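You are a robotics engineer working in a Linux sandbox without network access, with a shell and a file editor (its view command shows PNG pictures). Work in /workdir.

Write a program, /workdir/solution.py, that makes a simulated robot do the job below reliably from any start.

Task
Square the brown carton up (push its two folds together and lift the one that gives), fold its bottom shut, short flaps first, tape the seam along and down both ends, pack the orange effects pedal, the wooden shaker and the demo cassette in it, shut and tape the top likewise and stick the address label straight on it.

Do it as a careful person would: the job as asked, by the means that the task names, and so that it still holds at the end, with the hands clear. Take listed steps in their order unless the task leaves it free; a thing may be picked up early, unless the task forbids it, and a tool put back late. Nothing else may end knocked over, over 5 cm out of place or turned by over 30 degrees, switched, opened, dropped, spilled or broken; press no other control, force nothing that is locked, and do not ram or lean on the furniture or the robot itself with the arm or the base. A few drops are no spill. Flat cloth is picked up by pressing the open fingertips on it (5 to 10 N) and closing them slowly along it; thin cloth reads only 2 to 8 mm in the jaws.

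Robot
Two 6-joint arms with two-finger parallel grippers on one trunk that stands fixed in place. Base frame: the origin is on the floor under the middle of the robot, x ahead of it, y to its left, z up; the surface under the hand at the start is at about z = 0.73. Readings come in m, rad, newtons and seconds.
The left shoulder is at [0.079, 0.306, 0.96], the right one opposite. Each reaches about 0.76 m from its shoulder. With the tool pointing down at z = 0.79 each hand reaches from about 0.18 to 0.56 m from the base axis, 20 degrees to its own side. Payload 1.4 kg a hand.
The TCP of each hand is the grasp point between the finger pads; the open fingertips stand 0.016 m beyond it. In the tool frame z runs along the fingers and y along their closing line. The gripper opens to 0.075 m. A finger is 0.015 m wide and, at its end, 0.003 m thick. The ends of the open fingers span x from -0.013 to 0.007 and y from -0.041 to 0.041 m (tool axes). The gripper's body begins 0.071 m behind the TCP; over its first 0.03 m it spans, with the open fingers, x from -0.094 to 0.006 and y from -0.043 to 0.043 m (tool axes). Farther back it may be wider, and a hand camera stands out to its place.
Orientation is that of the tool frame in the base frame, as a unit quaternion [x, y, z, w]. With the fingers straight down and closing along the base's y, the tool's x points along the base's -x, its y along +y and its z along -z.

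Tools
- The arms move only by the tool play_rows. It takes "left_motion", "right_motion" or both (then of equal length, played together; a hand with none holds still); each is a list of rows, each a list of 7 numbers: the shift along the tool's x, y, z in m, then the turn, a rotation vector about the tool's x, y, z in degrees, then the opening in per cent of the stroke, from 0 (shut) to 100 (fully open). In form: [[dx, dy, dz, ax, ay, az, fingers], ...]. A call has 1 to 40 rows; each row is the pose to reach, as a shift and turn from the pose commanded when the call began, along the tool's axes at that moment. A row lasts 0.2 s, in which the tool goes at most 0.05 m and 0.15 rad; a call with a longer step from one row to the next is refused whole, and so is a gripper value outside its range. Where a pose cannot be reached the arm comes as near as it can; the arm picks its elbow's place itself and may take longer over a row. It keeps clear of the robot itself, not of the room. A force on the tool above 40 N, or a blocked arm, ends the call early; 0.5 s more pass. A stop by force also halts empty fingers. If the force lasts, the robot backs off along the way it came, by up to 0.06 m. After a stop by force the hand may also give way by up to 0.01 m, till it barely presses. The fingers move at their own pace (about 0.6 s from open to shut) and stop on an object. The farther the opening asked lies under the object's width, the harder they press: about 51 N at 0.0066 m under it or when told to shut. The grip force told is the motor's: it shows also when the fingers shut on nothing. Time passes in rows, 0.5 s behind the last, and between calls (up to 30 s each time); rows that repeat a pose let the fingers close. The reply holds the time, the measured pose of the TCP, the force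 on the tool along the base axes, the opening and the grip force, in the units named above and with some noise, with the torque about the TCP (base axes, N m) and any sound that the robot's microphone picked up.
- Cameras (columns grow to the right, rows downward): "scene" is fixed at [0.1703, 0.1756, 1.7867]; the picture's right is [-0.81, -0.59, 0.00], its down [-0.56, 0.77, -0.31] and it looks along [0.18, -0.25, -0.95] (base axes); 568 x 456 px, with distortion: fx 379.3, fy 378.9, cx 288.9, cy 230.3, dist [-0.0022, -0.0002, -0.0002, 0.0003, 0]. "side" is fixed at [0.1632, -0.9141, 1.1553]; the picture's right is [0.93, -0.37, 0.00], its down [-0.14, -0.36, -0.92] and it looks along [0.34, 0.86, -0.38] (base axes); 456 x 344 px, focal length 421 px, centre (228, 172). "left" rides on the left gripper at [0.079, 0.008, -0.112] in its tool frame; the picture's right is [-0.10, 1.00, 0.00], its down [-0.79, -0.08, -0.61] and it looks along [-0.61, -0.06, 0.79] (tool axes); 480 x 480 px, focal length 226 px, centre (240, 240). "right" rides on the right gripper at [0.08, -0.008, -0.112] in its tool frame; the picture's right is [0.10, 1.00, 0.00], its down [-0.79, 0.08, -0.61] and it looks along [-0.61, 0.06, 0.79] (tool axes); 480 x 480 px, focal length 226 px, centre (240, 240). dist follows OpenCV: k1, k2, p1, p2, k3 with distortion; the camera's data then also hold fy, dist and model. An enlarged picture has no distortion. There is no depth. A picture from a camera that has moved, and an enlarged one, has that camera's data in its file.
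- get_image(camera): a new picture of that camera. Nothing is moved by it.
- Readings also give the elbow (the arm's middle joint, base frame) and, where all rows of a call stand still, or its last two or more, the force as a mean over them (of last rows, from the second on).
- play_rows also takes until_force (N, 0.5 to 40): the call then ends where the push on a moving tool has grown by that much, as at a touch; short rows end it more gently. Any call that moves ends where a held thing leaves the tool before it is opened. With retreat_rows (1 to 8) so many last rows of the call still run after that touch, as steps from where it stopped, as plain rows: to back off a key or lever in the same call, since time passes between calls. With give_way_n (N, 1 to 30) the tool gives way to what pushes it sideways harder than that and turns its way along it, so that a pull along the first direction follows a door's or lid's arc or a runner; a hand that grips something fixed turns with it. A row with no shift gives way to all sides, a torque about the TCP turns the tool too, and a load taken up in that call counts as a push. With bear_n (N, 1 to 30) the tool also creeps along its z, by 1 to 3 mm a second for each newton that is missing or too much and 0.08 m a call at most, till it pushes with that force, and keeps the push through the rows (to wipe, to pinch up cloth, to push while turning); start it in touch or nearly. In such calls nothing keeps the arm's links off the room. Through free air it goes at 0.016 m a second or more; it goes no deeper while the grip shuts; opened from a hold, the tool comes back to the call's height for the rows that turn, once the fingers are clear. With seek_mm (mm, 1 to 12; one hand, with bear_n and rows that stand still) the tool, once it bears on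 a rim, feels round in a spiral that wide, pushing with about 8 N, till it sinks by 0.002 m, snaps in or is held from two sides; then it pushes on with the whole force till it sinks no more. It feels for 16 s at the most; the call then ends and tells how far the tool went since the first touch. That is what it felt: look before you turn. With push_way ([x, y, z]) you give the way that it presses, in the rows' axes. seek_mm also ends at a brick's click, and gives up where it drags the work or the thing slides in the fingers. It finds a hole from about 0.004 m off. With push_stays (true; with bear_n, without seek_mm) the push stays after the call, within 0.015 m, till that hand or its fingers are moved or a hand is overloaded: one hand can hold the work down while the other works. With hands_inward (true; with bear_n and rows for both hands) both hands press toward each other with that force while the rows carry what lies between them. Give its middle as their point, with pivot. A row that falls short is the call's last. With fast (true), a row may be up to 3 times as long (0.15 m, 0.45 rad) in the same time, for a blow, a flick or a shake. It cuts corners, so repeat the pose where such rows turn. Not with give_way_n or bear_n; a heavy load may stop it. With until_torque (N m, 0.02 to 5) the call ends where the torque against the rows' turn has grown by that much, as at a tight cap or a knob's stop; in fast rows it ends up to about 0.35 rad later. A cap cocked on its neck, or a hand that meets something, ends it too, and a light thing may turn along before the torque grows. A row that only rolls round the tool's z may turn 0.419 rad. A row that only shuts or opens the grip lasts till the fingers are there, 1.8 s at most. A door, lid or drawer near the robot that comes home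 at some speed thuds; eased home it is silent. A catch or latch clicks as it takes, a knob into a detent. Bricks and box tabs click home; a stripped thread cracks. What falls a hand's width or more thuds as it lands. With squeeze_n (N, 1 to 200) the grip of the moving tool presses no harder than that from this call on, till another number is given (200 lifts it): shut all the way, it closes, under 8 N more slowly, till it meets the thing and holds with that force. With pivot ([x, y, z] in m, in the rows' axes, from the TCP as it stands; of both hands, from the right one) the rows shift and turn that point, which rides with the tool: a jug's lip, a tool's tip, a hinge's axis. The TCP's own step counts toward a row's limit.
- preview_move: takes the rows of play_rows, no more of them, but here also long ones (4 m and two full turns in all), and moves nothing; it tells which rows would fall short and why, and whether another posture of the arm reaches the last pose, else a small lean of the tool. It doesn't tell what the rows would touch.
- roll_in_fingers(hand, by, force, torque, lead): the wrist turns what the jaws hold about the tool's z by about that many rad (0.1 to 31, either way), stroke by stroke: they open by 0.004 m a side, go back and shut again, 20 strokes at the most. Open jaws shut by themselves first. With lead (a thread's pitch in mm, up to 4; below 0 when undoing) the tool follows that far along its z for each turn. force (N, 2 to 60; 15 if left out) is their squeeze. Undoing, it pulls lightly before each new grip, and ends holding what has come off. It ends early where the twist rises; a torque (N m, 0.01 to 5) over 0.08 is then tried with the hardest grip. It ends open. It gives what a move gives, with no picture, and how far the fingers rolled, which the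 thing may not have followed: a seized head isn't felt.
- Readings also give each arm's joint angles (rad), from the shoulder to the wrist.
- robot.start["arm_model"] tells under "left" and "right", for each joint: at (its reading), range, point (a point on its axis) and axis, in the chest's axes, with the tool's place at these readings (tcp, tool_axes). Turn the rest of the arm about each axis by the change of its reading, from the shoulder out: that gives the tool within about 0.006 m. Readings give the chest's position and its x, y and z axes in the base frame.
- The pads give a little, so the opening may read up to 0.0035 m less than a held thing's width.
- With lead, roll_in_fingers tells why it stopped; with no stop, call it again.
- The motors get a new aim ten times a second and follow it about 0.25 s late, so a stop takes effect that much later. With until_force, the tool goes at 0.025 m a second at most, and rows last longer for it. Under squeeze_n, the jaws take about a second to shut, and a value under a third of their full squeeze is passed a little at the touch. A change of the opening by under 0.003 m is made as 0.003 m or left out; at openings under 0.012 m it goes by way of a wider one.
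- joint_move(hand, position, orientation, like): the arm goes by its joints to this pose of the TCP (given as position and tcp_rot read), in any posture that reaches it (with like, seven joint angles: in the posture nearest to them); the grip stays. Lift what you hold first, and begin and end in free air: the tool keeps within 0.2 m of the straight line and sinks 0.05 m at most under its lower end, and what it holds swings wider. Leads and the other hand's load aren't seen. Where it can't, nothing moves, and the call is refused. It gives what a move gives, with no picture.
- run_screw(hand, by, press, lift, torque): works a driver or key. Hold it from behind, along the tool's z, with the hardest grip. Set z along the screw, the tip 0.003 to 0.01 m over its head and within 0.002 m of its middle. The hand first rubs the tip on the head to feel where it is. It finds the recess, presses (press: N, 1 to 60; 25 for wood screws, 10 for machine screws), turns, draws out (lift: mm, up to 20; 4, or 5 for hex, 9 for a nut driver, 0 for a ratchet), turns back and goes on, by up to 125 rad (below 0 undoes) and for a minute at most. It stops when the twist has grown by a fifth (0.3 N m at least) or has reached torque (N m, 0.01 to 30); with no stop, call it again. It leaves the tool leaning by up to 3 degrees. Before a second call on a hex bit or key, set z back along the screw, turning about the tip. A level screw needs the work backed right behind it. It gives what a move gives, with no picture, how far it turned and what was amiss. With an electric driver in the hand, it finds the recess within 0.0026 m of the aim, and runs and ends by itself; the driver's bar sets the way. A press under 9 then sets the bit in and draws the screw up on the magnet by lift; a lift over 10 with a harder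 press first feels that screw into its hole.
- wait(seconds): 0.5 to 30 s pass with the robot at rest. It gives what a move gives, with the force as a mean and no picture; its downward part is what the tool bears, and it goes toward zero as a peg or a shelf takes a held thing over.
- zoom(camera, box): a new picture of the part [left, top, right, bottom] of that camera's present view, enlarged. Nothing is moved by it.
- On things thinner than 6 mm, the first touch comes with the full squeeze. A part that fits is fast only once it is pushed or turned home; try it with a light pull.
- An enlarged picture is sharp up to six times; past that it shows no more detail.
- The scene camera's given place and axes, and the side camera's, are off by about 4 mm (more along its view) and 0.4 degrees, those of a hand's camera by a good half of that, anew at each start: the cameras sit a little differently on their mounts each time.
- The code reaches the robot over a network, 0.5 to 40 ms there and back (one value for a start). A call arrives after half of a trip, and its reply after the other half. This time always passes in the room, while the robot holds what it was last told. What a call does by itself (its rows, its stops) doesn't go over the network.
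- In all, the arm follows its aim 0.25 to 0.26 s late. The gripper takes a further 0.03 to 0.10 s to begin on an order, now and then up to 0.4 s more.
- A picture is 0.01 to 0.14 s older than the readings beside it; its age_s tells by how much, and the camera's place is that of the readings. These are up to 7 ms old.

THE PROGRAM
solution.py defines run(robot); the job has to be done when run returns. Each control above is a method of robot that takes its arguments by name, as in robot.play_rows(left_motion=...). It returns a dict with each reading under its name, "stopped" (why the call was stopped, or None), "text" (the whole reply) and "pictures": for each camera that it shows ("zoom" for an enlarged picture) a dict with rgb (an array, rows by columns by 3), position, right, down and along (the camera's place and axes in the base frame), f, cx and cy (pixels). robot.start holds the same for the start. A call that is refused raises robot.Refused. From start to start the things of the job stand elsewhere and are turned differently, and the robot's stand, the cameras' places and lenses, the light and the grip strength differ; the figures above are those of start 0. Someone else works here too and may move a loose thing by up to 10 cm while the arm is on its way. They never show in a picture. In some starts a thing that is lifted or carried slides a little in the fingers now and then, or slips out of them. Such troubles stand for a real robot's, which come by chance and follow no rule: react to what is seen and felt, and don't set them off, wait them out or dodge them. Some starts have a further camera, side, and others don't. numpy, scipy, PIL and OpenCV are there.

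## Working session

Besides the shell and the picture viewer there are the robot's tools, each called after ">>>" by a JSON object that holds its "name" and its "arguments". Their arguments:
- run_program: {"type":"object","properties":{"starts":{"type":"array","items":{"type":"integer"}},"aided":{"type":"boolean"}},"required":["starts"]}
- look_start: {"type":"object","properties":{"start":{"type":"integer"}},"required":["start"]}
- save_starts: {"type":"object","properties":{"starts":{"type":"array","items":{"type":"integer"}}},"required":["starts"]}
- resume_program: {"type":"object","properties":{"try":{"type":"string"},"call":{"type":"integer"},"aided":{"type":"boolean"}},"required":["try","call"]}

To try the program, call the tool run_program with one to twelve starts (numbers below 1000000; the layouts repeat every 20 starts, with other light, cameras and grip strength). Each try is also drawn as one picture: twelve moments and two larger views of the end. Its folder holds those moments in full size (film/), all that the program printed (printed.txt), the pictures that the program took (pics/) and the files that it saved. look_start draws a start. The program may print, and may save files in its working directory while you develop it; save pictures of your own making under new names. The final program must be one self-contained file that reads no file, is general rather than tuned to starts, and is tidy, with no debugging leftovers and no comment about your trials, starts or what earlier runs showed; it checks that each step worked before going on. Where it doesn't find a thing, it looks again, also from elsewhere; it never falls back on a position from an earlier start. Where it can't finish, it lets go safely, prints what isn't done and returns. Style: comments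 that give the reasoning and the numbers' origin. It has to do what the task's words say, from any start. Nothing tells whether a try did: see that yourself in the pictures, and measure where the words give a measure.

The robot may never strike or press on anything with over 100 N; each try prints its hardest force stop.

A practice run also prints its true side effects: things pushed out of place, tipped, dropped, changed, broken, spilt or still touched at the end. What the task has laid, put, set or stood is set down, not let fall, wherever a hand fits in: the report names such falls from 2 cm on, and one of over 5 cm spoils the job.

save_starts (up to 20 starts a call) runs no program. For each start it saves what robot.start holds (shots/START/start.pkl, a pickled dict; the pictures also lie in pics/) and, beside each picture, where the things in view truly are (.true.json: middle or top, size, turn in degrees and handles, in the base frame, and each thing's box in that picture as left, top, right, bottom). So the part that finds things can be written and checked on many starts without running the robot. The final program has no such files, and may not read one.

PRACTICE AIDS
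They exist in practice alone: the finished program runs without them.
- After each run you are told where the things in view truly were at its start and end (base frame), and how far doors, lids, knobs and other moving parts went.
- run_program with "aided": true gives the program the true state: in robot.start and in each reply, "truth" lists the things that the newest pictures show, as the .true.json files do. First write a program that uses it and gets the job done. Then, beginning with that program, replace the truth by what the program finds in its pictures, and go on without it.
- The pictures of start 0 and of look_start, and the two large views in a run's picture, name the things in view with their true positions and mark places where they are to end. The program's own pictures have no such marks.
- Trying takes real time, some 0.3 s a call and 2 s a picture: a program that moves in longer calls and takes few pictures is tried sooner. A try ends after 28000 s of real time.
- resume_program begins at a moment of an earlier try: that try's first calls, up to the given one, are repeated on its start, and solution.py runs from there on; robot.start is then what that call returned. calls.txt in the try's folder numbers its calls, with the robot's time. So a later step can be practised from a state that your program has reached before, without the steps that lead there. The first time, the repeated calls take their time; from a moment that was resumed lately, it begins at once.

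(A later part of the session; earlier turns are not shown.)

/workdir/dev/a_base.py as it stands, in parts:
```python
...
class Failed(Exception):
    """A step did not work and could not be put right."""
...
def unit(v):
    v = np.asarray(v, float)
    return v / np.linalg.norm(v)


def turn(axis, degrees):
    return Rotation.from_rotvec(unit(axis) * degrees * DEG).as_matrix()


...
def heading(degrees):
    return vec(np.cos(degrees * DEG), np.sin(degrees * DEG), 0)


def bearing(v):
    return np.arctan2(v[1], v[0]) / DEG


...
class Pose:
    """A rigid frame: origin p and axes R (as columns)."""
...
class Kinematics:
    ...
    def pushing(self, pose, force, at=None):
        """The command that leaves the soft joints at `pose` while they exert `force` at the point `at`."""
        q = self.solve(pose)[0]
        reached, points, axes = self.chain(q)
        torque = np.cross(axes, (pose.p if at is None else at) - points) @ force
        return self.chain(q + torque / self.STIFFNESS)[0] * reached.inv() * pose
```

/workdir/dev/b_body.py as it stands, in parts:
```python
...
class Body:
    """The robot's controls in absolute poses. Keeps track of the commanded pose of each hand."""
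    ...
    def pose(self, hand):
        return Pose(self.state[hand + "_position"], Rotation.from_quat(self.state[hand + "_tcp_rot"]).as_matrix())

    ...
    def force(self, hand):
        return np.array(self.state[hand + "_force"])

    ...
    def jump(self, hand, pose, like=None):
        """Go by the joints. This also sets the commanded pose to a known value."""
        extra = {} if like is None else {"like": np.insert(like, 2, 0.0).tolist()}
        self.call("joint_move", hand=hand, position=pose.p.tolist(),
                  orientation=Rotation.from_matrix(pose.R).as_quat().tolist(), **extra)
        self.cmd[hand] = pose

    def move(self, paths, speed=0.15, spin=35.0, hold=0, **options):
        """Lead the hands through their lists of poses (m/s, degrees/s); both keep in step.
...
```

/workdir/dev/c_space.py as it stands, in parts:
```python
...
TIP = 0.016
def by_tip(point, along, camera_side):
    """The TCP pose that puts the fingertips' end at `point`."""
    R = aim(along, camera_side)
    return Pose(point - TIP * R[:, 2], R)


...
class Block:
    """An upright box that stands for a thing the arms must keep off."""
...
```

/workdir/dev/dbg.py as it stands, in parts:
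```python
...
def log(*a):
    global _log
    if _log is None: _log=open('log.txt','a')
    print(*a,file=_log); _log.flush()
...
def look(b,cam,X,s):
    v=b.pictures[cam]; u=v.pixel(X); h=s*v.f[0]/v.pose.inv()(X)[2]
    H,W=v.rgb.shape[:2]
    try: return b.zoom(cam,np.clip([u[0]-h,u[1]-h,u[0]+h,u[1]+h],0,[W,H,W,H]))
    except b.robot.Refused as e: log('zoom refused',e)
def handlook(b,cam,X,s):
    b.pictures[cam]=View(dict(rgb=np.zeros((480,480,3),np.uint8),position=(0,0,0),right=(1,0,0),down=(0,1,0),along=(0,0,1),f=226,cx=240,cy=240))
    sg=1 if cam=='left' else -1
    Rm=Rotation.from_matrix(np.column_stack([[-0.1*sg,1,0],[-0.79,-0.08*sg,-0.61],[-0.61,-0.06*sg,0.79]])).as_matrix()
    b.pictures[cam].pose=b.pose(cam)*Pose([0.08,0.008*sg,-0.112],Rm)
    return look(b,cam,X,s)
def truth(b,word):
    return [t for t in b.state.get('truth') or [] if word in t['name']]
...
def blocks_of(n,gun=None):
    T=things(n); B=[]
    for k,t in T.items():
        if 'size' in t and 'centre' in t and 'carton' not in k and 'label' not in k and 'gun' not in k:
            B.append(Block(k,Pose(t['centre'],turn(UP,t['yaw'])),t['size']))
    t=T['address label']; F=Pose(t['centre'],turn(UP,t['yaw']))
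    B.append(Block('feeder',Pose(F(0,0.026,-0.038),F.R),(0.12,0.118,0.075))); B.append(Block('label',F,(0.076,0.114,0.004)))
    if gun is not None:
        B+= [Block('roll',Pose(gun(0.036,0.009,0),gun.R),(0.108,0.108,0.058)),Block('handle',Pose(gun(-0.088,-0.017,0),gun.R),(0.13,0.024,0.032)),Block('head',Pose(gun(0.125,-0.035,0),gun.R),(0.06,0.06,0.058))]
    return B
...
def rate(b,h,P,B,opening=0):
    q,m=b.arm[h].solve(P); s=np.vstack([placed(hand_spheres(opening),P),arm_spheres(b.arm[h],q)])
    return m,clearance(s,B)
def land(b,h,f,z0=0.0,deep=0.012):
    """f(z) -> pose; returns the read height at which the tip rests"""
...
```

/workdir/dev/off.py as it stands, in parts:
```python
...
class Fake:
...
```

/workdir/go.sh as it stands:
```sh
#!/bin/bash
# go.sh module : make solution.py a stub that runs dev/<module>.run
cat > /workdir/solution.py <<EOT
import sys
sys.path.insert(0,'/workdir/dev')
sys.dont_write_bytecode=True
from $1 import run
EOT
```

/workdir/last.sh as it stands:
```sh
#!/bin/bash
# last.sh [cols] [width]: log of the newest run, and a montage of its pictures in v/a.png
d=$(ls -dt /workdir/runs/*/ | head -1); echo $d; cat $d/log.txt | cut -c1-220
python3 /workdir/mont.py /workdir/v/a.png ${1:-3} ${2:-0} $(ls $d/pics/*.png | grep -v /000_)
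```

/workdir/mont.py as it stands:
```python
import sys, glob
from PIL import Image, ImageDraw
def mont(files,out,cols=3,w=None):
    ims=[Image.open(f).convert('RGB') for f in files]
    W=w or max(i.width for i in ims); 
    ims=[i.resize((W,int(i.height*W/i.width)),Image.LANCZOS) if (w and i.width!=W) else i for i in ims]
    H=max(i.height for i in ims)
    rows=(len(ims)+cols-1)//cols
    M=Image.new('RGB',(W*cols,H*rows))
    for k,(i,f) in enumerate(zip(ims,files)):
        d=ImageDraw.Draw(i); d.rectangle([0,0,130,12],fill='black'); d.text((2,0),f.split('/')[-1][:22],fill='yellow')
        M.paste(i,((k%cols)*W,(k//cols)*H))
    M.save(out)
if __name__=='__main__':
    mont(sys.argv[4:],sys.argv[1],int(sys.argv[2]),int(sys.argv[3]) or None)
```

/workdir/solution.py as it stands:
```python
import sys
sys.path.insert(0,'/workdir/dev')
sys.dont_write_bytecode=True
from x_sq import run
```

```bash
cd /workdir; cat >> dev/dbg.py <<'E'
def carton(b,tag='',X=None,cam='scene',s=0.22):
    if X is not None: look(b,cam,X,s)
    T=b.state.get('truth') or []
    c=[t for t in T if t['name']=='brown carton']
    sh=lambda n:''.join(w[0] for w in n.split()[2:])
    log(f'[{b.robot._n}]',tag,' '.join(f"{sh(t['name'])}={t['now']:.0f}" for t in sorted(T,key=lambda t:t['name'].split()[::-1]) if 'now' in t),[(t['centre'],t['yaw'],t['tilt']) for t in c],'F',b.force('left'),b.force('right'))
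def push(b,h,P,F): return b.arm[h].pushing(P,np.asarray(F,float),P(0,0,TIP))
E
cat > dev/x_sq.py <<'E'
from dbg import *
def run(robot):
    b=Body(robot)
    C=Pose([0.375,-0.185,0.73],turn(UP,-90)); u,v,_=C.R.T
    B=blocks_of(9,Pose([0.424,-0.571,0.759],turn(UP,10)))
    def L(x,y,z): return by_tip(C(x,y,z),u*0.5-UP+v*0.3,-v)
    def R(x,y,z): return by_tip(C(x,y,z),-u*0.55-UP+v*0.15,-v)
    log(rate(b,'left',L(0.0,0,0.01),B),rate(b,'left',L(0.075,-0.1,0.0),B),rate(b,'right',R(0.272,-0.115,0.0),B),rate(b,'right',R(0.24,-0.03,0.08),B))
    if not hasattr(robot,'joint_move'): return
    b.jump('left',L(0,0,0.08)); b.jump('right',R(0.272,-0.115,0.08))
    b.move({'left':[0,L(0,0,0.02)],'right':[0,R(0.272,-0.115,0.02)]},hold=2)
    zl=land(b,'left',lambda z:L(0,0,z),0.005); zr=land(b,'right',lambda z:R(0.272,-0.115,z)); log(zl,zr)
    b.move({'left':push(b,'left',L(0,0,zl),-8*UP),'right':[R(0.272,-0.115,zr),push(b,'right',R(0.25,-0.115,zr+0.001),-2*u)]},speed=0.05,hold=2)
    M=C(0.1,0,0.05)
    carton(b,'touch',C(0.25,-0.1,0),'side',0.08)
    arc=lambda a,x,r=0.062:R(x,-0.053-r*np.cos(a*DEG),zr+r*np.sin(a*DEG))
    b.move({'right':push(b,'right',arc(18,0.25),-2*u)},speed=0.05,hold=2); carton(b,'lift',M,'side')
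    b.move({'right':[arc(25,0.232),arc(45,0.232,0.05)]},speed=0.05,hold=2); carton(b,'45',M,'side')
    for a in (70,100,130):
        b.move({'right':arc(a,0.232,0.05)},speed=0.05,hold=3); carton(b,f'{a}',M,'side')
        b.move({'right':[arc(a-20,0.232,0.05),arc(a-40,0.232,0.05),arc(15,0.232,0.05)]},speed=0.05,hold=3); carton(b,f'back',M,'side')
        b.move({'right':[arc(a-40,0.232,0.05),arc(a-20,0.232,0.05),arc(a,0.232,0.05)]},speed=0.05)
    b.move({'right':arc(130,0.275,0.05)},speed=0.05,hold=3); carton(b,f'off',M,'side')
    b.move({'left':[L(0,0,0.1),L(0.075,-0.11,0.1),L(0.075,-0.11,0.02)],'right':[R(0.275,-0.035,0.05),R(0.275,-0.035,0.01)]}); carton(b,f'later',M,'side')
    zl=land(b,'left',lambda z:L(0.075,-0.11,z),0.003); zr=land(b,'right',lambda z:R(0.275,-0.035,z)); log(zl,zr)
    b.move({'left':push(b,'left',L(0.075,-0.11,zl),-10*UP),'right':[R(0.275,-0.035,zr),push(b,'right',R(0.25,-0.035,zr+0.001),-2*u)]},speed=0.05,hold=2)
    for a in (5,10,20,30):
        b.move({'right':push(b,'right',R(0.1+0.15*np.cos(a*DEG),-0.035,zr+0.15*np.sin(a*DEG)),-2*u)},speed=0.05,hold=6); carton(b,f'wall {a}',M,'side')
    b.move({'right':[R(0.25,-0.035,0.04),R(0.275,-0.035,0.03)]},speed=0.05,hold=4); carton(b,f'let go',M,'side')
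if __name__=='__main__':
    from off import Fake
    import dbg; log=print; run(Fake(9))
E
cd dev; python3 x_sq.py | cut -c1-300; cd ..; ./go.sh x_sq
```

```text
(np.float64(0.7232199421135777), np.float64(0.0871849582571909)) (np.float64(0.6127334511681082), np.float64(0.19546054499118046)) (np.float64(0.7898496138554041), np.float64(0.05342231998755739)) (np.float64(0.556891299038742), np.float64(0.07606448028432505))
```

>>> {"name": "run_program", "arguments": {"starts": [9], "aided": true}}

```text
start 9: the program ran to its end; ended at 59 s after 47 calls; force stops 0; side effects: none; picture: runs/020_start9/film.png
truly, at the start (base frame, m): brown carton middle [0.375, -0.185, 0.732], turned -90.0 degrees; orange effects pedal middle [0.564, -0.095, 0.749], turned -102.0 degrees; brown carton inside top [0.33, -0.185, 0.808], turned -90.0 degrees; wooden shaker middle [0.364, 0.108, 0.748], turned -13.0 degrees; demo cassette middle [0.565, -0.26, 0.765], turned -88.0 degrees; address label middle [0.5, 0.055, 0.805], turned -90.0 degrees; woofer middle [0.315, 0.365, 0.759], turned -90.0 degrees; brass thumb nut middle [0.295, 0.463, 0.737], turned -90.0 degrees; brass thumb nut middle [0.35, 0.463, 0.737], turned -90.0 degrees; woofer ring middle [0.315, 0.245, 0.735], turned -90.0 degrees; plywood frame middle [0.49, 0.385, 0.742], turned 0.0 degrees; brown carton left bottom flap middle [0.29, -0.155, 0.738], turned to 0.0 degrees (shut 90.0, open 0.0); brown carton front bottom flap middle [0.286, -0.185, 0.732], turned to 0.0 degrees (shut 90.0, open 0.0); brown carton left wall middle [0.375, -0.155, 0.738], turned to 2.0 degrees (shut 90.0, open 0.0); brown carton back bottom flap middle [0.286, -0.335, 0.741], turned to 0.0 degrees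 (shut 90.0, open 0.0); brown carton back wall middle [0.375, -0.335, 0.741], turned to 178.0 degrees (shut 90.0, open 0.0)
truly, at the end (base frame, m): brown carton middle [0.378, -0.172, 0.732], turned -92.0 degrees; orange effects pedal middle [0.564, -0.095, 0.749], turned -102.0 degrees; brown carton inside top [0.334, -0.17, 0.808], turned -92.0 degrees; wooden shaker middle [0.364, 0.108, 0.748], turned -13.0 degrees; demo cassette middle [0.565, -0.26, 0.765], turned -88.0 degrees; address label middle [0.5, 0.055, 0.805], turned -90.0 degrees; brown carton front bottom flap middle [0.289, -0.169, 0.732], turned to 0.0 degrees (shut 90.0, open 0.0); brown carton left bottom flap middle [0.294, -0.139, 0.738], turned to 0.0 degrees (shut 90.0, open 0.0); brown carton right wall middle [0.373, -0.352, 0.734], turned to 2.0 degrees (shut 90.0, open 0.0); brown carton right bottom flap middle [0.288, -0.349, 0.735], turned to 1.0 degrees (shut 90.0, open 0.0); red tape gun middle [0.424, -0.571, 0.759], turned 10.0 degrees; brown carton back bottom flap middle [0.285, -0.319, 0.742], turned to -1.1 degrees (shut 90.0, open 0.0); brown carton back wall middle [0.374, -0.322, 0.741], turned to 178.0 degrees (shut 90.0, open 0.0); brown carton left wall middle [0.379, -0.142, 0.738], turned to 2.0 degrees (shut 90.0, open 0.0); brown carton right top flap middle [0.458, -0.354, 0.734], turned to -0.0 degrees (shut 90.0, open 0.0); brown carton back top flap middle [0.462, -0.324, 0.741], turned to 0.0 degrees (shut 90.0, open 0.0)
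truly, parts that move: brown carton left bottom flap turns from 90 (shut) to 0 (open) degrees: 0 at the start, 0 to 0 on the way, 0 at the end; brown carton front bottom flap turns from 90 (shut) to 0 (open) degrees: 0 at the start, 0 to 0 on the way, 0 at the end; brown carton left wall turns from 90 (shut) to 0 (open) degrees: 2 at the start, 2 to 2 on the way, 2 at the end; brown carton back bottom flap turns from 90 (shut) to 0 (open) degrees: 0 at the start, -1.2 to 0 on the way, -1.1 at the end; brown carton back wall turns from 90 (shut) to 0 (open) degrees: 178 at the start, 178 to 178 on the way, 178 at the end; brown carton left top flap turns from 90 (shut) to 0 (open) degrees: 0 at the start, 0 to 0 on the way, 0 at the end; brown carton front top flap turns from 90 (shut) to 0 (open) degrees: 0 at the start, 0 to 0.1 on the way, 0.1 at the end; brown carton back top flap turns from 90 (shut) to 0 (open) degrees: 0 at the start, 0 to 0 on the way, 0 at the end
```

```bash
cd /workdir; ./last.sh 5 380 | grep -v margin
```

```text
/workdir/runs/020_start9/
(np.float64(0.7232199421135777), np.float64(0.0871849582571909)) (np.float64(0.6127334511681082), np.float64(0.19546054499118046)) (np.float64(0.7898496138554041), np.float64(0.05342231998755739)) (np.float64(0.556891299
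0.01782933123989995 0.000474885172735761
[9] touch bbf=0 fbf=0 lbf=0 rbf=-0 btf=0 ftf=0 ltf=0 bw=178 lw=2 rw=2 [([0.381, -0.193, 0.732], -91.0, 0)] F [ 0.7 -2.2  8. ] [ 0.6 -3.2  0.1]
[11] lift bbf=-1 fbf=0 lbf=0 rbf=1 btf=0 ftf=0 ltf=0 bw=178 lw=2 rw=2 [([0.381, -0.191, 0.732], -91.0, 0)] F [ 0.9 -1.2  7.9] [ 0.   0.4 -0.2]
[13] 45 bbf=-1 fbf=0 lbf=0 rbf=1 btf=0 ftf=0 ltf=0 bw=178 lw=2 rw=2 [([0.381, -0.191, 0.732], -91.0, 0)] F [ 1.4 -1.5  6.9] [-1.2 -0.3 -0.4]
[15] 70 bbf=-1 fbf=0 lbf=0 rbf=1 ftf=0 ltf=0 rtf=-0 bw=178 lw=2 rw=2 [([0.381, -0.191, 0.732], -91.0, 0)] F [ 0.6 -1.5  5.8] [-0.8 -0.4  0. ]
[17] back bbf=-1 fbf=0 lbf=0 rbf=1 btf=0 ftf=0 ltf=0 bw=178 lw=2 rw=2 [([0.381, -0.191, 0.732], -91.0, 0)] F [ 1.5 -1.6  7. ] [-0.1 -0.3  0.6]
[20] 100 bbf=-1 fbf=0 lbf=0 rbf=1 ftf=0 ltf=0 rtf=-0 bw=178 lw=2 rw=2 [([0.381, -0.191, 0.732], -91.0, 0)] F [ 0.9 -2.5  6.3] [-0.4  0.8 -0.1]
[22] back bbf=-1 fbf=0 lbf=0 rbf=1 btf=0 ftf=0 ltf=0 bw=178 lw=2 rw=2 [([0.381, -0.191, 0.732], -91.0, 0)] F [ 1.6 -2.6  6.3] [1.  0.3 0.2]
[25] 130 bbf=-1 fbf=0 lbf=0 rbf=1 ftf=0 ltf=0 rtf=-0 bw=178 lw=2 rw=2 [([0.38, -0.19, 0.732], -91.0, 0)] F [ 0.7 -0.6  5.7] [ 0.1  0.4 -0.3]
[27] back bbf=-1 fbf=0 lbf=0 rbf=1 btf=0 ftf=0 ltf=0 bw=178 lw=2 rw=2 [([0.38, -0.19, 0.732], -91.0, 0)] F [ 0.5 -0.6  5.9] [ 0.1  0.4 -0.5]
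[30] off fbf=0 lbf=0 rbf=1 ftf=0 ltf=0 rtf=-0 bw=178 lw=2 rw=2 [([0.38, -0.19, 0.732], -91.0, 0)] F [-0.2 -0.8  6.4] [-0.5  1.2  0.3]
[32] later bbf=-1 fbf=0 lbf=0 rbf=1 btf=0 rtf=-0 bw=178 lw=2 rw=2 [([0.375, -0.183, 0.732], -90.0, 0)] F [0.2 0.2 0.1] [-0.7  0.9 -0.1]
0.05741697182436215 5.766258548257561e-05
[40] wall 5 bbf=-1 fbf=0 lbf=0 rbf=1 btf=0 rtf=-0 bw=178 lw=2 rw=2 [([0.378, -0.172, 0.732], -92.0, 0)] F [ 0.8 -0.6  0. ] [-0.9  0.   0.4]
[42] wall 10 bbf=-1 fbf=0 lbf=0 rbf=1 btf=0 rtf=-0 bw=178 lw=2 rw=2 [([0.378, -0.172, 0.732], -92.0, 0)] F [ 0.7  0.  -0.5] [-0.1 -0.3  0.2]
[44] wall 20 bbf=-1 fbf=0 lbf=0 rbf=1 btf=0 rtf=-0 bw=178 lw=2 rw=2 [([0.378, -0.172, 0.732], -92.0, 0)] F [ 0.3  0.3 -0.2] [0.6 0.1 0.4]
[46] wall 30 bbf=-1 fbf=0 lbf=0 rbf=1 btf=0 rtf=-0 bw=178 lw=2 rw=2 [([0.378, -0.172, 0.732], -92.0, 0)] F [-0.6 -0.4  0.9] [ 0.  -0.3 -0.5]
[48] let go bbf=-1 fbf=0 lbf=0 rbf=1 btf=0 rtf=-0 bw=178 lw=2 rw=2 [([0.378, -0.172, 0.732], -92.0, 0)] F [-0.8  0.1 -0.4] [-0.2  0.6  0.4]
```

View /workdir/v/a.png

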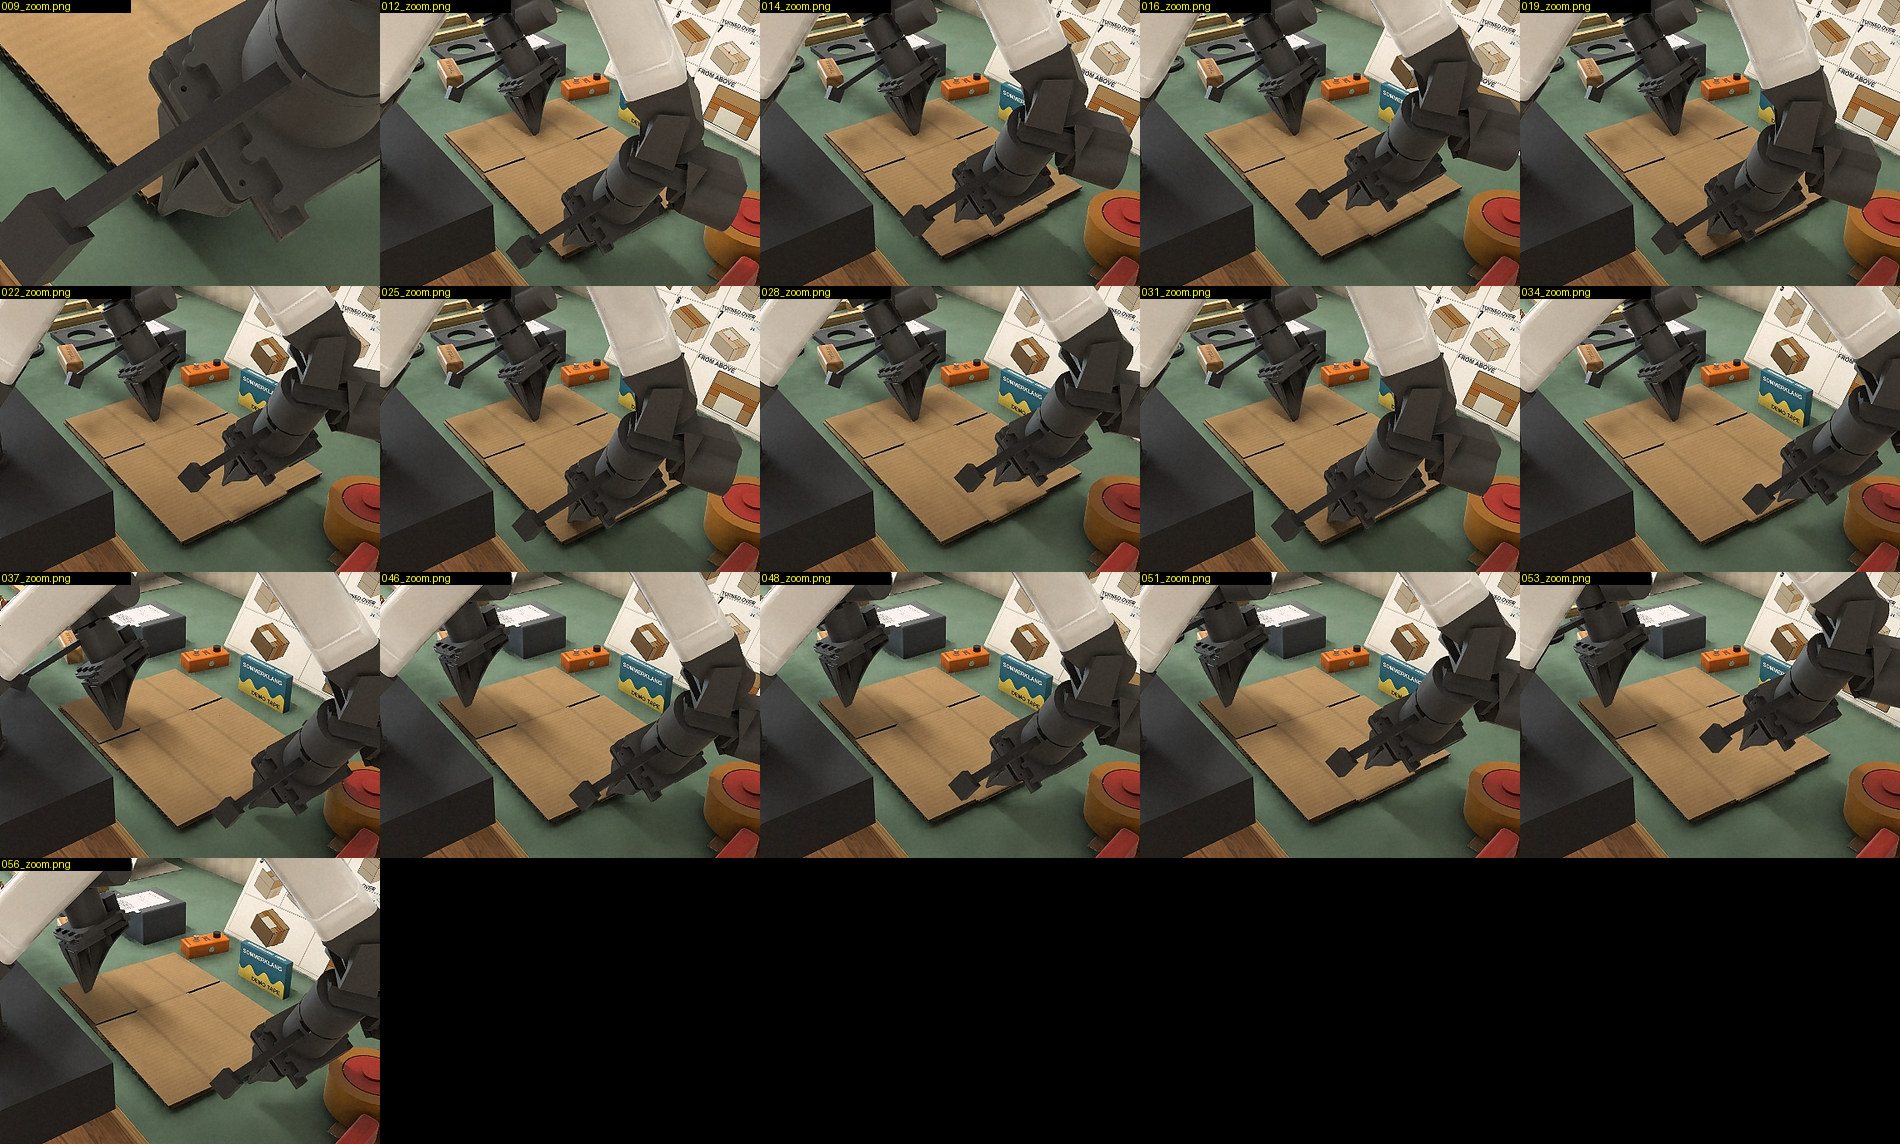

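```bash
cd /workdir
python3 - <<'E'
s=open('dev/dbg.py').read()
s=s.replace("    if gun is not None:","    B.append(Block('plate',Pose((0.015,0,0.89)),(0.23,0.76,0.03)))\n    if gun is not None:")
open('dev/dbg.py','w').write(s)
E
cat > dev/x_sq.py <<'E'
from dbg import *
def run(robot):
    b=Body(robot)
    C=Pose([0.375,-0.185,0.73],turn(UP,-90)); u,v,_=C.R.T
    B=blocks_of(9,Pose([0.424,-0.571,0.759],turn(UP,10)))
    def L(x,y,z): return by_tip(C(x,y,z),u*0.3-UP+v*0.1,-u)
    def R(x,y,z): return by_tip(C(x,y,z),-u*0.6-UP+v*0.05,-v)
    log(np.round([rate(b,'left',L(0.0,0,0.01),B),rate(b,'left',L(0.075,-0.1,0.0),B),rate(b,'right',R(0.272,-0.1,0.0),B),rate(b,'right',R(0.24,-0.03,0.08),B)],3))
    if not hasattr(robot,'joint_move'): return
    b.jump('left',L(0,0,0.08)); b.jump('right',R(0.272,-0.1,0.08))
    b.move({'left':[0,L(0,0,0.02)],'right':[0,R(0.272,-0.1,0.02)]},hold=2)
    zl=land(b,'left',lambda z:L(0,0,z),0.012); zr=land(b,'right',lambda z:R(0.272,-0.1,z)); log(zl,zr)
    b.move({'left':push(b,'left',L(0,0,zl),-14*UP),'right':[R(0.272,-0.1,zr),push(b,'right',R(0.25,-0.1,zr+0.001),-4*u)]},speed=0.05,hold=2)
    M=C(0.15,-0.05,0.03)
    carton(b,'touch',C(0.25,-0.1,0),'side',0.08)
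    arc=lambda a,x,r=0.05:R(x,-0.053-r*np.cos(a*DEG),zr+r*np.sin(a*DEG))
    for a in (10,20,35,50):
        b.move({'right':push(b,'right',arc(a,0.25),-4*u+UP)},speed=0.05,hold=6); carton(b,f'lift {a}',M,'side',0.15)
    for a in (70,100,130):
        b.move({'right':push(b,'right',arc(a,0.24),-2*u+(UP*np.cos(a*DEG)+v*np.sin(a*DEG)))},speed=0.05,hold=6); carton(b,f'{a}',M,'side',0.15)
    b.move({'right':arc(130,0.275,0.05)},speed=0.05,hold=3); carton(b,f'off',M,'side')
    b.move({'left':[L(0,0,0.1),L(0.075,-0.1,0.1),L(0.075,-0.1,0.02)],'right':[R(0.275,-0.035,0.05),R(0.275,-0.035,0.01)]}); carton(b,f'later',M,'side')
    zl=land(b,'left',lambda z:L(0.075,-0.1,z),0.003); zr=land(b,'right',lambda z:R(0.275,-0.035,z)); log(zl,zr)
    b.move({'left':push(b,'left',L(0.075,-0.1,zl),-14*UP),'right':[R(0.275,-0.035,zr),push(b,'right',R(0.25,-0.035,zr+0.001),-3*u)]},speed=0.05,hold=2)
    for a in (5,10,20,30):
        b.move({'right':push(b,'right',R(0.1+0.15*np.cos(a*DEG),-0.035,zr+0.15*np.sin(a*DEG)),-3*u)},speed=0.05,hold=6); carton(b,f'wall {a}',M,'side')
    b.move({'right':[R(0.25,-0.035,0.04),R(0.275,-0.035,0.03)]},speed=0.05,hold=4); carton(b,f'let go',M,'side')
if __name__=='__main__':
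    from off import Fake
    import dbg; log=print; run(Fake(9))
E
cd dev; python3 x_sq.py | cut -c1-300; cd ..; ./go.sh x_sq
```

```text
[[-0.316  0.02 ]
 [-0.431  0.018]
 [ 0.659  0.03 ]
 [ 0.427  0.066]]
```

>>> {"name": "run_program", "arguments": {"starts": [9], "aided": true}}

```text
start 9: the program crashed; ended at 0 s after 1 calls; force stops 0; side effects: none; picture: runs/021_start9/film.png
truly, at the start (base frame, m): brown carton middle [0.375, -0.185, 0.732], turned -90.0 degrees; orange effects pedal middle [0.564, -0.095, 0.749], turned -102.0 degrees; brown carton inside top [0.33, -0.185, 0.808], turned -90.0 degrees; wooden shaker middle [0.364, 0.108, 0.748], turned -13.0 degrees; demo cassette middle [0.565, -0.26, 0.765], turned -88.0 degrees; address label middle [0.5, 0.055, 0.805], turned -90.0 degrees; woofer middle [0.315, 0.365, 0.759], turned -90.0 degrees; brass thumb nut middle [0.295, 0.463, 0.737], turned -90.0 degrees; brass thumb nut middle [0.35, 0.463, 0.737], turned -90.0 degrees; woofer ring middle [0.315, 0.245, 0.735], turned -90.0 degrees; plywood frame middle [0.49, 0.385, 0.742], turned 0.0 degrees; brown carton left bottom flap middle [0.29, -0.155, 0.738], turned to 0.0 degrees (shut 90.0, open 0.0); brown carton front bottom flap middle [0.286, -0.185, 0.732], turned to 0.0 degrees (shut 90.0, open 0.0); brown carton left wall middle [0.375, -0.155, 0.738], turned to 2.0 degrees (shut 90.0, open 0.0); brown carton back bottom flap middle [0.286, -0.335, 0.741], turned to 0.0 degrees (shut 90.0, open 0.0); brown carton back wall middle [0.375, -0.335, 0.741], turned to 178.0 degrees (shut 90.0, open 0.0)
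truly, at the end (base frame, m): brown carton middle [0.375, -0.185, 0.732], turned -90.0 degrees; orange effects pedal middle [0.564, -0.095, 0.749], turned -102.0 degrees; brown carton inside top [0.33, -0.185, 0.808], turned -90.0 degrees; wooden shaker middle [0.364, 0.108, 0.748], turned -13.0 degrees; demo cassette middle [0.565, -0.26, 0.765], turned -88.0 degrees; address label middle [0.5, 0.055, 0.805], turned -90.0 degrees; woofer middle [0.315, 0.365, 0.759], turned -90.0 degrees; brass thumb nut middle [0.295, 0.463, 0.737], turned -90.0 degrees; brass thumb nut middle [0.35, 0.463, 0.737], turned -90.0 degrees; woofer ring middle [0.315, 0.245, 0.735], turned -90.0 degrees; plywood frame middle [0.49, 0.385, 0.742], turned 0.0 degrees; brown carton left bottom flap middle [0.29, -0.155, 0.738], turned to 0.0 degrees (shut 90.0, open 0.0); brown carton front bottom flap middle [0.286, -0.185, 0.732], turned to 0.0 degrees (shut 90.0, open 0.0); brown carton left wall middle [0.375, -0.155, 0.738], turned to 2.0 degrees (shut 90.0, open 0.0); brown carton back bottom flap middle [0.286, -0.335, 0.741], turned to 0.0 degrees (shut 90.0, open 0.0); brown carton back wall middle [0.375, -0.335, 0.741], turned to 178.0 degrees (shut 90.0, open 0.0)
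truly, parts that move: brown carton left bottom flap turns from 90 (shut) to 0 (open) degrees: 0 at the start, 0 to 0 on the way, 0 at the end; brown carton front bottom flap turns from 90 (shut) to 0 (open) degrees: 0 at the start, 0 to 0 on the way, 0 at the end; brown carton left wall turns from 90 (shut) to 0 (open) degrees: 2 at the start, 2 to 2 on the way, 2 at the end; brown carton back bottom flap turns from 90 (shut) to 0 (open) degrees: 0 at the start, 0 to 0 on the way, 0 at the end; brown carton back wall turns from 90 (shut) to 0 (open) degrees: 178 at the start, 178 to 178 on the way, 178 at the end
Traceback (most recent call last):
  File "/workdir/dev/x_sq.py", line 10, in run
    b.jump('left',L(0,0,0.08)); b.jump('right',R(0.272,-0.1,0.08))
    ~~~~~~^^^^^^^^^^^^^^^^^^^^
  File "/workdir/dev/b_body.py", line 81, in jump
    self.call("joint_move", hand=hand, position=pose.p.tolist(),
    ~~~~~~~~~^^^^^^^^^^^^^^^^^^^^^^^^^^^^^^^^^^^^^^^^^^^^^^^^^^^
  File "/workdir/dev/dbg.py", line 55, in _spy
    r=_call(self,name,**a)
  File "/workdir/dev/b_body.py", line 53, in call
    reply = getattr(self.robot, name)(**arguments)
Refused: it found no way there; nothing moved
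```

```bash
cd /workdir; ./last.sh 5 380 | tail -n +6
```

```text
Traceback (most recent call last):
  File "/workdir/mont.py", line 15, in <module>
    mont(sys.argv[4:],sys.argv[1],int(sys.argv[2]),int(sys.argv[3]) or None)
    ~~~~^^^^^^^^^^^^^^^^^^^^^^^^^^^^^^^^^^^^^^^^^^^^^^^^^^^^^^^^^^^^^^^^^^^^
  File "/workdir/mont.py", line 7, in mont
    H=max(i.height for i in ims)
ValueError: max() iterable argument is empty
```

```bash
cd /workdir; cat >> dev/dbg.py <<'E'
def pick(b,h,points,alongs,B,sides=None,opening=0):
    best=None
    for al in alongs:
        for sd in (sides if sides is not None else [heading(a) for a in range(0,360,15)]):
            r=np.array([rate(b,h,by_tip(p,al,sd),B,opening) for p in points]).min(0)
            s=min(r[0]/0.4,r[1]/0.04)+0.1*r[0]
            if best is None or s>best[0]: best=(s,al,sd,r)
    log('pick',h,np.round(unit(best[1]),2),round(bearing(best[2])),np.round(best[3],3))
    if best[3][0]<0.02: raise Failed('no pose')
    return lambda p: by_tip(p,best[1],best[2])
E
python3 - <<'E'
s=open('dev/x_sq.py').read()
s=s.replace("    def L(x,y,z): return by_tip(C(x,y,z),u*0.3-UP+v*0.1,-u)\n","    f=pick(b,'left',[C(0,0,0.01),C(0,0,0.1),C(0.075,-0.1,0),C(0.075,-0.1,0.1)],[u*0.4-UP+v*0.1],B); L=lambda *p:f(C(*p))\n")
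s=s.replace("import dbg; log=print;","import dbg; dbg.log=log=print;")
open('dev/x_sq.py','w').write(s)
E
cd dev; python3 x_sq.py | cut -c1-300
```

```text
pick left [ 0.09 -0.37 -0.92] -150 [0.322 0.035]
[[0.502 0.042]
 [0.434 0.035]
 [0.659 0.03 ]
 [0.427 0.066]]
```

>>> {"name": "run_program", "arguments": {"starts": [9], "aided": true}}

```text
start 9: the program ran to its end; ended at 48 s after 39 calls; force stops 0; side effects: pk carton back bottom is still touched; picture: runs/022_start9/film.png
truly, at the start (base frame, m): brown carton middle [0.375, -0.185, 0.732], turned -90.0 degrees; orange effects pedal middle [0.564, -0.095, 0.749], turned -102.0 degrees; brown carton inside top [0.33, -0.185, 0.808], turned -90.0 degrees; wooden shaker middle [0.364, 0.108, 0.748], turned -13.0 degrees; demo cassette middle [0.565, -0.26, 0.765], turned -88.0 degrees; address label middle [0.5, 0.055, 0.805], turned -90.0 degrees; woofer middle [0.315, 0.365, 0.759], turned -90.0 degrees; brass thumb nut middle [0.295, 0.463, 0.737], turned -90.0 degrees; brass thumb nut middle [0.35, 0.463, 0.737], turned -90.0 degrees; woofer ring middle [0.315, 0.245, 0.735], turned -90.0 degrees; plywood frame middle [0.49, 0.385, 0.742], turned 0.0 degrees; brown carton left bottom flap middle [0.29, -0.155, 0.738], turned to 0.0 degrees (shut 90.0, open 0.0); brown carton front bottom flap middle [0.286, -0.185, 0.732], turned to 0.0 degrees (shut 90.0, open 0.0); brown carton left wall middle [0.375, -0.155, 0.738], turned to 2.0 degrees (shut 90.0, open 0.0); brown carton back bottom flap middle [0.286, -0.335, 0.741], turned to 0.0 degrees (shut 90.0, open 0.0); brown carton back wall middle [0.375, -0.335, 0.741], turned to 178.0 degrees (shut 90.0, open 0.0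)
truly, at the end (base frame, m): brown carton middle [0.373, -0.177, 0.732], turned -85.0 degrees; orange effects pedal middle [0.564, -0.095, 0.749], turned -102.0 degrees; brown carton inside top [0.329, -0.18, 0.808], turned -85.0 degrees; wooden shaker middle [0.364, 0.108, 0.748], turned -13.0 degrees; demo cassette middle [0.565, -0.26, 0.765], turned -88.0 degrees; address label middle [0.5, 0.055, 0.805], turned -90.0 degrees; brown carton back bottom flap middle [0.297, -0.334, 0.74], turned to 0.5 degrees (shut 90.0, open 0.0); brown carton front bottom flap middle [0.284, -0.184, 0.732], turned to 0.1 degrees (shut 90.0, open 0.0); brown carton right bottom flap middle [0.304, -0.363, 0.734], turned to -0.1 degrees (shut 90.0, open 0.0); brown carton left bottom flap middle [0.286, -0.154, 0.738], turned to 0.0 degrees (shut 90.0, open 0.0); red tape gun middle [0.424, -0.571, 0.759], turned 10.0 degrees; brown carton back wall middle [0.386, -0.326, 0.741], turned to 178.0 degrees (shut 90.0, open 0.0); brown carton right wall middle [0.388, -0.356, 0.734], turned to 2.0 degrees (shut 90.0, open 0.0); brown carton left wall middle [0.37, -0.147, 0.738], turned to 2.0 degrees (shut 90.0, open 0.0); brown carton back top flap middle [0.474, -0.318, 0.741], turned to 0.1 degrees (shut 90.0, open 0.0); brown carton right top flap middle [0.473, -0.349, 0.734], turned to -0.0 degrees (shut 90.0, open 0.0)
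truly, parts that move: brown carton left bottom flap turns from 90 (shut) to 0 (open) degrees: 0 at the start, 0 to 0 on the way, 0 at the end; brown carton front bottom flap turns from 90 (shut) to 0 (open) degrees: 0 at the start, 0 to 0.1 on the way, 0.1 at the end; brown carton left wall turns from 90 (shut) to 0 (open) degrees: 2 at the start, 2 to 2 on the way, 2 at the end; brown carton back bottom flap turns from 90 (shut) to 0 (open) degrees: 0 at the start, -4.5 to 0.5 on the way, 0.5 at the end; brown carton back wall turns from 90 (shut) to 0 (open) degrees: 178 at the start, 178 to 178 on the way, 178 at the end; brown carton left top flap turns from 90 (shut) to 0 (open) degrees: 0 at the start, 0 to 0 on the way, -0 at the end; brown carton front top flap turns from 90 (shut) to 0 (open) degrees: 0 at the start, 0 to 0.1 on the way, 0.1 at the end; brown carton back top flap turns from 90 (shut) to 0 (open) degrees: 0 at the start, 0 to 0.1 on the way, 0.1 at the end
```

```bash
cd /workdir; ./last.sh 5 380 | tail -n +7
```

```text
0.0169659041918443 0.000775906392650804
[9] touch bbf=-0 fbf=0 lbf=0 rbf=-0 btf=0 ftf=0 ltf=0 bw=178 lw=2 rw=2 [([0.38, -0.191, 0.732], -91.0, 0)] F [ 0.  -0.5 14.5] [-0.9 -4.8  1. ]
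[11] lift 10 bbf=-2 fbf=0 lbf=0 rbf=2 btf=0 ftf=0 ltf=0 bw=178 lw=2 rw=2 [([0.38, -0.189, 0.732], -91.0, 0)] F [ 0.  -0.3 13.4] [-1.2 -3.3 -3.1]
[13] lift 20 bbf=-4 fbf=0 lbf=0 rbf=4 btf=0 ftf=0 ltf=0 bw=178 lw=2 rw=2 [([0.38, -0.189, 0.732], -91.0, 0)] F [ 0.9 -0.3 14.6] [-1.6 -3.8 -4. ]
[15] lift 35 bbf=-4 fbf=0 lbf=0 rbf=4 btf=0 ftf=0 ltf=0 bw=178 lw=2 rw=2 [([0.382, -0.188, 0.736], -91.0, 2)] F [ 0.5  1.  13.9] [-1.7 -3.6 -4.9]
[17] lift 50 bbf=-4 fbf=0 lbf=0 rbf=5 btf=0 ftf=0 ltf=0 bw=178 lw=2 rw=2 [([0.384, -0.188, 0.738], -89.0, 4)] F [ 0.7  1.9 15. ] [-1.7 -3.3 -5. ]
[19] 70 bbf=-0 fbf=0 lbf=-0 rbf=0 btf=0 ftf=0 ltf=-0 bw=178 lw=2 rw=2 [([0.385, -0.183, 0.732], -90.0, 0)] F [-0.1  0.4 13.5] [ 0.   0.1 -0.3]
[21] 100 bbf=-0 fbf=0 lbf=-0 rbf=0 ftf=0 ltf=-0 rtf=-0 bw=178 lw=2 rw=2 [([0.385, -0.183, 0.732], -90.0, 0)] F [-0.1  1.2 13.4] [-0.6  1.4  0.1]
[23] 130 bbf=-0 fbf=0 lbf=-0 rbf=0 ftf=0 ltf=-0 rtf=-0 bw=178 lw=2 rw=2 [([0.385, -0.183, 0.732], -90.0, 0)] F [-0.1  0.3 13.7] [-0.4 -0.3 -0.2]
[25] off bbf=-0 fbf=0 lbf=-0 rbf=0 ftf=0 ltf=-0 bw=178 lw=2 rw=2 [([0.385, -0.183, 0.732], -90.0, 0)] F [ 0.3  0.5 13.5] [-0.4  0.7  0.2]
[27] later bbf=-0 fbf=0 lbf=-0 rbf=0 btf=0 rtf=-0 bw=178 lw=2 rw=2 [([0.371, -0.167, 0.732], -87.0, 0)] F [-0.2 -0.1  0.2] [-0.5  0.3  0.2]
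0.019405831123059276 0.0023363504680656948
[32] wall 5 bbf=0 fbf=0 lbf=-0 rbf=-0 btf=0 rtf=-0 bw=178 lw=2 rw=2 [([0.373, -0.177, 0.732], -85.0, 0)] F [ 0.4 -0.2  7.5] [-0.2 -0.6 -0.1]
[34] wall 10 bbf=0 fbf=0 lbf=-0 rbf=-0 btf=0 rtf=-0 bw=178 lw=2 rw=2 [([0.373, -0.177, 0.732], -85.0, 0)] F [ 0.3 -0.7  6.6] [ 0.5 -0.3  0.2]
[36] wall 20 bbf=0 fbf=0 lbf=0 rbf=-0 btf=0 rtf=-0 bw=178 lw=2 rw=2 [([0.373, -0.177, 0.732], -85.0, 0)] F [-0.1  0.9  5.8] [ 0.2 -0.5 -0.2]
[38] wall 30 bbf=0 fbf=0 lbf=0 rbf=-0 btf=0 rtf=-0 bw=178 lw=2 rw=2 [([0.373, -0.177, 0.732], -85.0, 0)] F [0.1 0.5 5.4] [ 0.3 -1.7 -0.3]
[40] let go bbf=0 fbf=0 lbf=0 rbf=-0 btf=0 rtf=-0 bw=178 lw=2 rw=2 [([0.373, -0.177, 0.732], -85.0, 0)] F [1.5 0.6 6. ] [-0.7  0.7  0.6]
```

```bash
cd /workdir
cat > dev/x_sq.py <<'E'
from dbg import *
def run(robot):
    b=Body(robot)
    C=Pose([0.398,-0.048,0.73],turn(UP,-96)); u,v,_=C.R.T
    B=blocks_of(4,Pose([0.442,-0.421,0.759],turn(UP,16)))
    V=-0.07
    def L(x,z):
        R=aim(u*np.tan(14*DEG)-UP,-v); y=R[:,1]*np.sign(R[:,1]@u)
        return Pose(C(x,V,z)-TIP*R[:,2]+y*0.039,R)
    def R(x,z): return by_tip(C(x,-0.035,z),-u*0.5-UP+v*0.05,-v)
    log(np.round([rate(b,'left',L(0.03,0.01),B,0.075),rate(b,'right',R(0.272,0.0),B),rate(b,'right',R(0.24,0.08),B)],3))
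    if not hasattr(robot,'joint_move'): return
    b.jump('left',L(0.025,0.08)); b.jump('right',R(0.275,0.08))
    b.move({'left':[L(0.025,0.025)],'right':[0,R(0.275,0.02)]},hold=2)
    zr=land(b,'right',lambda z:R(0.275,z)); b.move({'right':[R(0.275,zr+0.001),push(b,'right',R(0.256,zr),-2*UP)]},speed=0.05)
    zl=land(b,'left',lambda z:L(0.025,z),0.012); log(zl,zr)
    M=C(0.1,-0.05,0.03)
    for x in np.arange(0.025,0.09,0.008):
        b.move({'left':push(b,'left',L(x,zl),-3*UP)},speed=0.04)
        d=C.inv()(b.pose('left').p-L(0,0).p+C.p); log(f'{x*1000:.0f}',np.round(d*1000,1),b.force('left'))
        if d[2]<zl-0.004: break
    handlook(b,'left',C(0.045,V,0.01),0.04)
    carton(b,'slot',C(0.045,V,0.01),'side',0.06)
    b.move({'left':push(b,'left',L(d[0],d[2]),-12*UP)},speed=0.04); d=C.inv()(b.pose('left').p-L(0,0).p+C.p); log(np.round(d*1000,1),b.force('left'))
    b.move({'right':push(b,'right',R(0.252,zr+0.001),-3*u)},speed=0.05,hold=2)
    for a in (1.5,3,4.5,6,8,10,6,3,0):
        b.move({'right':push(b,'right',R(0.102+0.15*np.cos(a*DEG),zr+0.15*np.sin(a*DEG)),-3*u)},speed=0.05,hold=8); carton(b,f'wall {a}',M,'side',0.16); log('    ',[t['now'] for t in truth(b,'t wall')],b.pose('right').p,b.pose('left').p)
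if __name__=='__main__':
    from off import Fake
    import dbg; dbg.log=log=print; run(Fake(4))
E
cd dev; python3 x_sq.py | cut -c1-300
```

```text
[[ 0.718  0.051]
 [ 0.924 -0.002]
 [ 0.869  0.074]]
```

```bash
cd /workdir; sed -i 's/C(x,-0.035,z),-u\*0.5-UP+v\*0.05/C(x,-0.042,z),-u*0.35-UP+v*0.15/' dev/x_sq.py; cd dev; python3 x_sq.py | cut -c1-300
```

```text
[[0.718 0.051]
 [0.745 0.015]
 [0.797 0.075]]
```

>>> {"name": "run_program", "arguments": {"starts": [4], "aided": true}}

```text
start 4: the program ran to its end; ended at 39 s after 36 calls; force stops 0; side effects: pk carton back is still touched; pk carton front bottom is still touched; pk carton left bottom is still touched; picture: runs/023_start4/film.png
truly, at the start (base frame, m): brown carton middle [0.398, -0.048, 0.732], turned -96.0 degrees; orange effects pedal middle [0.445, 0.14, 0.749], turned 12.0 degrees; brown carton inside top [0.353, -0.043, 0.808], turned -96.0 degrees; wooden shaker middle [0.326, 0.231, 0.748], turned 129.0 degrees; demo cassette middle [0.584, -0.083, 0.765], turned -125.0 degrees; address label middle [0.576, 0.176, 0.805], turned -105.0 degrees; woofer middle [0.365, 0.465, 0.759], turned -90.0 degrees; brass thumb nut middle [0.345, 0.563, 0.737], turned -90.0 degrees; brass thumb nut middle [0.4, 0.563, 0.737], turned -90.0 degrees; woofer ring middle [0.365, 0.345, 0.735], turned -90.0 degrees; red tape gun middle [0.442, -0.421, 0.759], turned 16.0 degrees; brown carton right bottom flap middle [0.294, -0.218, 0.734], turned to -0.0 degrees (shut 90.0, open 0.0); brown carton right wall middle [0.378, -0.227, 0.734], turned to 2.0 degrees (shut 90.0, open 0.0); plywood frame middle [0.54, 0.485, 0.742], turned 0.0 degrees; oak parts strip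 middle [0.375, 0.735, 0.736], turned -90.0 degrees; brown carton back bottom flap middle [0.293, -0.188, 0.741], turned to 0.0 degrees (shut 90.0, open 0.0)
truly, at the end (base frame, m): brown carton middle [0.396, -0.049, 0.733], turned -95.0 degrees; orange effects pedal middle [0.445, 0.14, 0.749], turned 12.0 degrees; brown carton inside top [0.351, -0.046, 0.81], turned -95.0 degrees; wooden shaker middle [0.326, 0.231, 0.748], turned 129.0 degrees; demo cassette middle [0.584, -0.083, 0.765], turned -125.0 degrees; address label middle [0.576, 0.176, 0.805], turned -105.0 degrees; brown carton back bottom flap middle [0.293, -0.19, 0.74], turned to 0.3 degrees (shut 90.0, open 0.0); brown carton right bottom flap middle [0.294, -0.22, 0.733], turned to 0.1 degrees (shut 90.0, open 0.0); brown carton right wall middle [0.379, -0.229, 0.733], turned to 2.0 degrees (shut 90.0, open 0.0); brown carton front bottom flap middle [0.307, -0.041, 0.733], turned to 0.1 degrees (shut 90.0, open 0.0); brown carton back wall middle [0.381, -0.199, 0.74], turned to 178.0 degrees (shut 90.0, open 0.0); brown carton left bottom flap middle [0.314, -0.011, 0.74], turned to -0.1 degrees (shut 90.0, open 0.0); brown carton left wall middle [0.398, -0.019, 0.74], turned to 2.0 degrees (shut 90.0, open 0.0); brown carton back top flap middle [0.47, -0.207, 0.74], turned to 0.0 degrees (shut 90.0, open 0.0); brown carton front top flap middle [0.484, -0.058, 0.733], turned to 0.0 degrees (shut 90.0, open 0.0); red tape gun middle [0.442, -0.421, 0.759], turned 16.0 degrees
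truly, parts that move: brown carton right bottom flap turns from 90 (shut) to 0 (open) degrees: -0 at the start, -0.1 to 0.1 on the way, 0.1 at the end; brown carton right wall turns from 90 (shut) to 0 (open) degrees: 2 at the start, 2 to 2.2 on the way, 2 at the end; brown carton back bottom flap turns from 90 (shut) to 0 (open) degrees: 0 at the start, 0 to 0.5 on the way, 0.3 at the end; brown carton front bottom flap turns from 90 (shut) to 0 (open) degrees: 0 at the start, 0 to 0.1 on the way, 0.1 at the end; brown carton left bottom flap turns from 90 (shut) to 0 (open) degrees: 0 at the start, -0.1 to 0.4 on the way, -0.1 at the end; brown carton back wall turns from 90 (shut) to 0 (open) degrees: 178 at the start, 177.8 to 178 on the way, 178 at the end; brown carton left wall turns from 90 (shut) to 0 (open) degrees: 2 at the start, 2 to 2.2 on the way, 2 at the end; brown carton front top flap turns from 90 (shut) to 0 (open) degrees: 0 at the start, 0 to 0 on the way, 0 at the end
```

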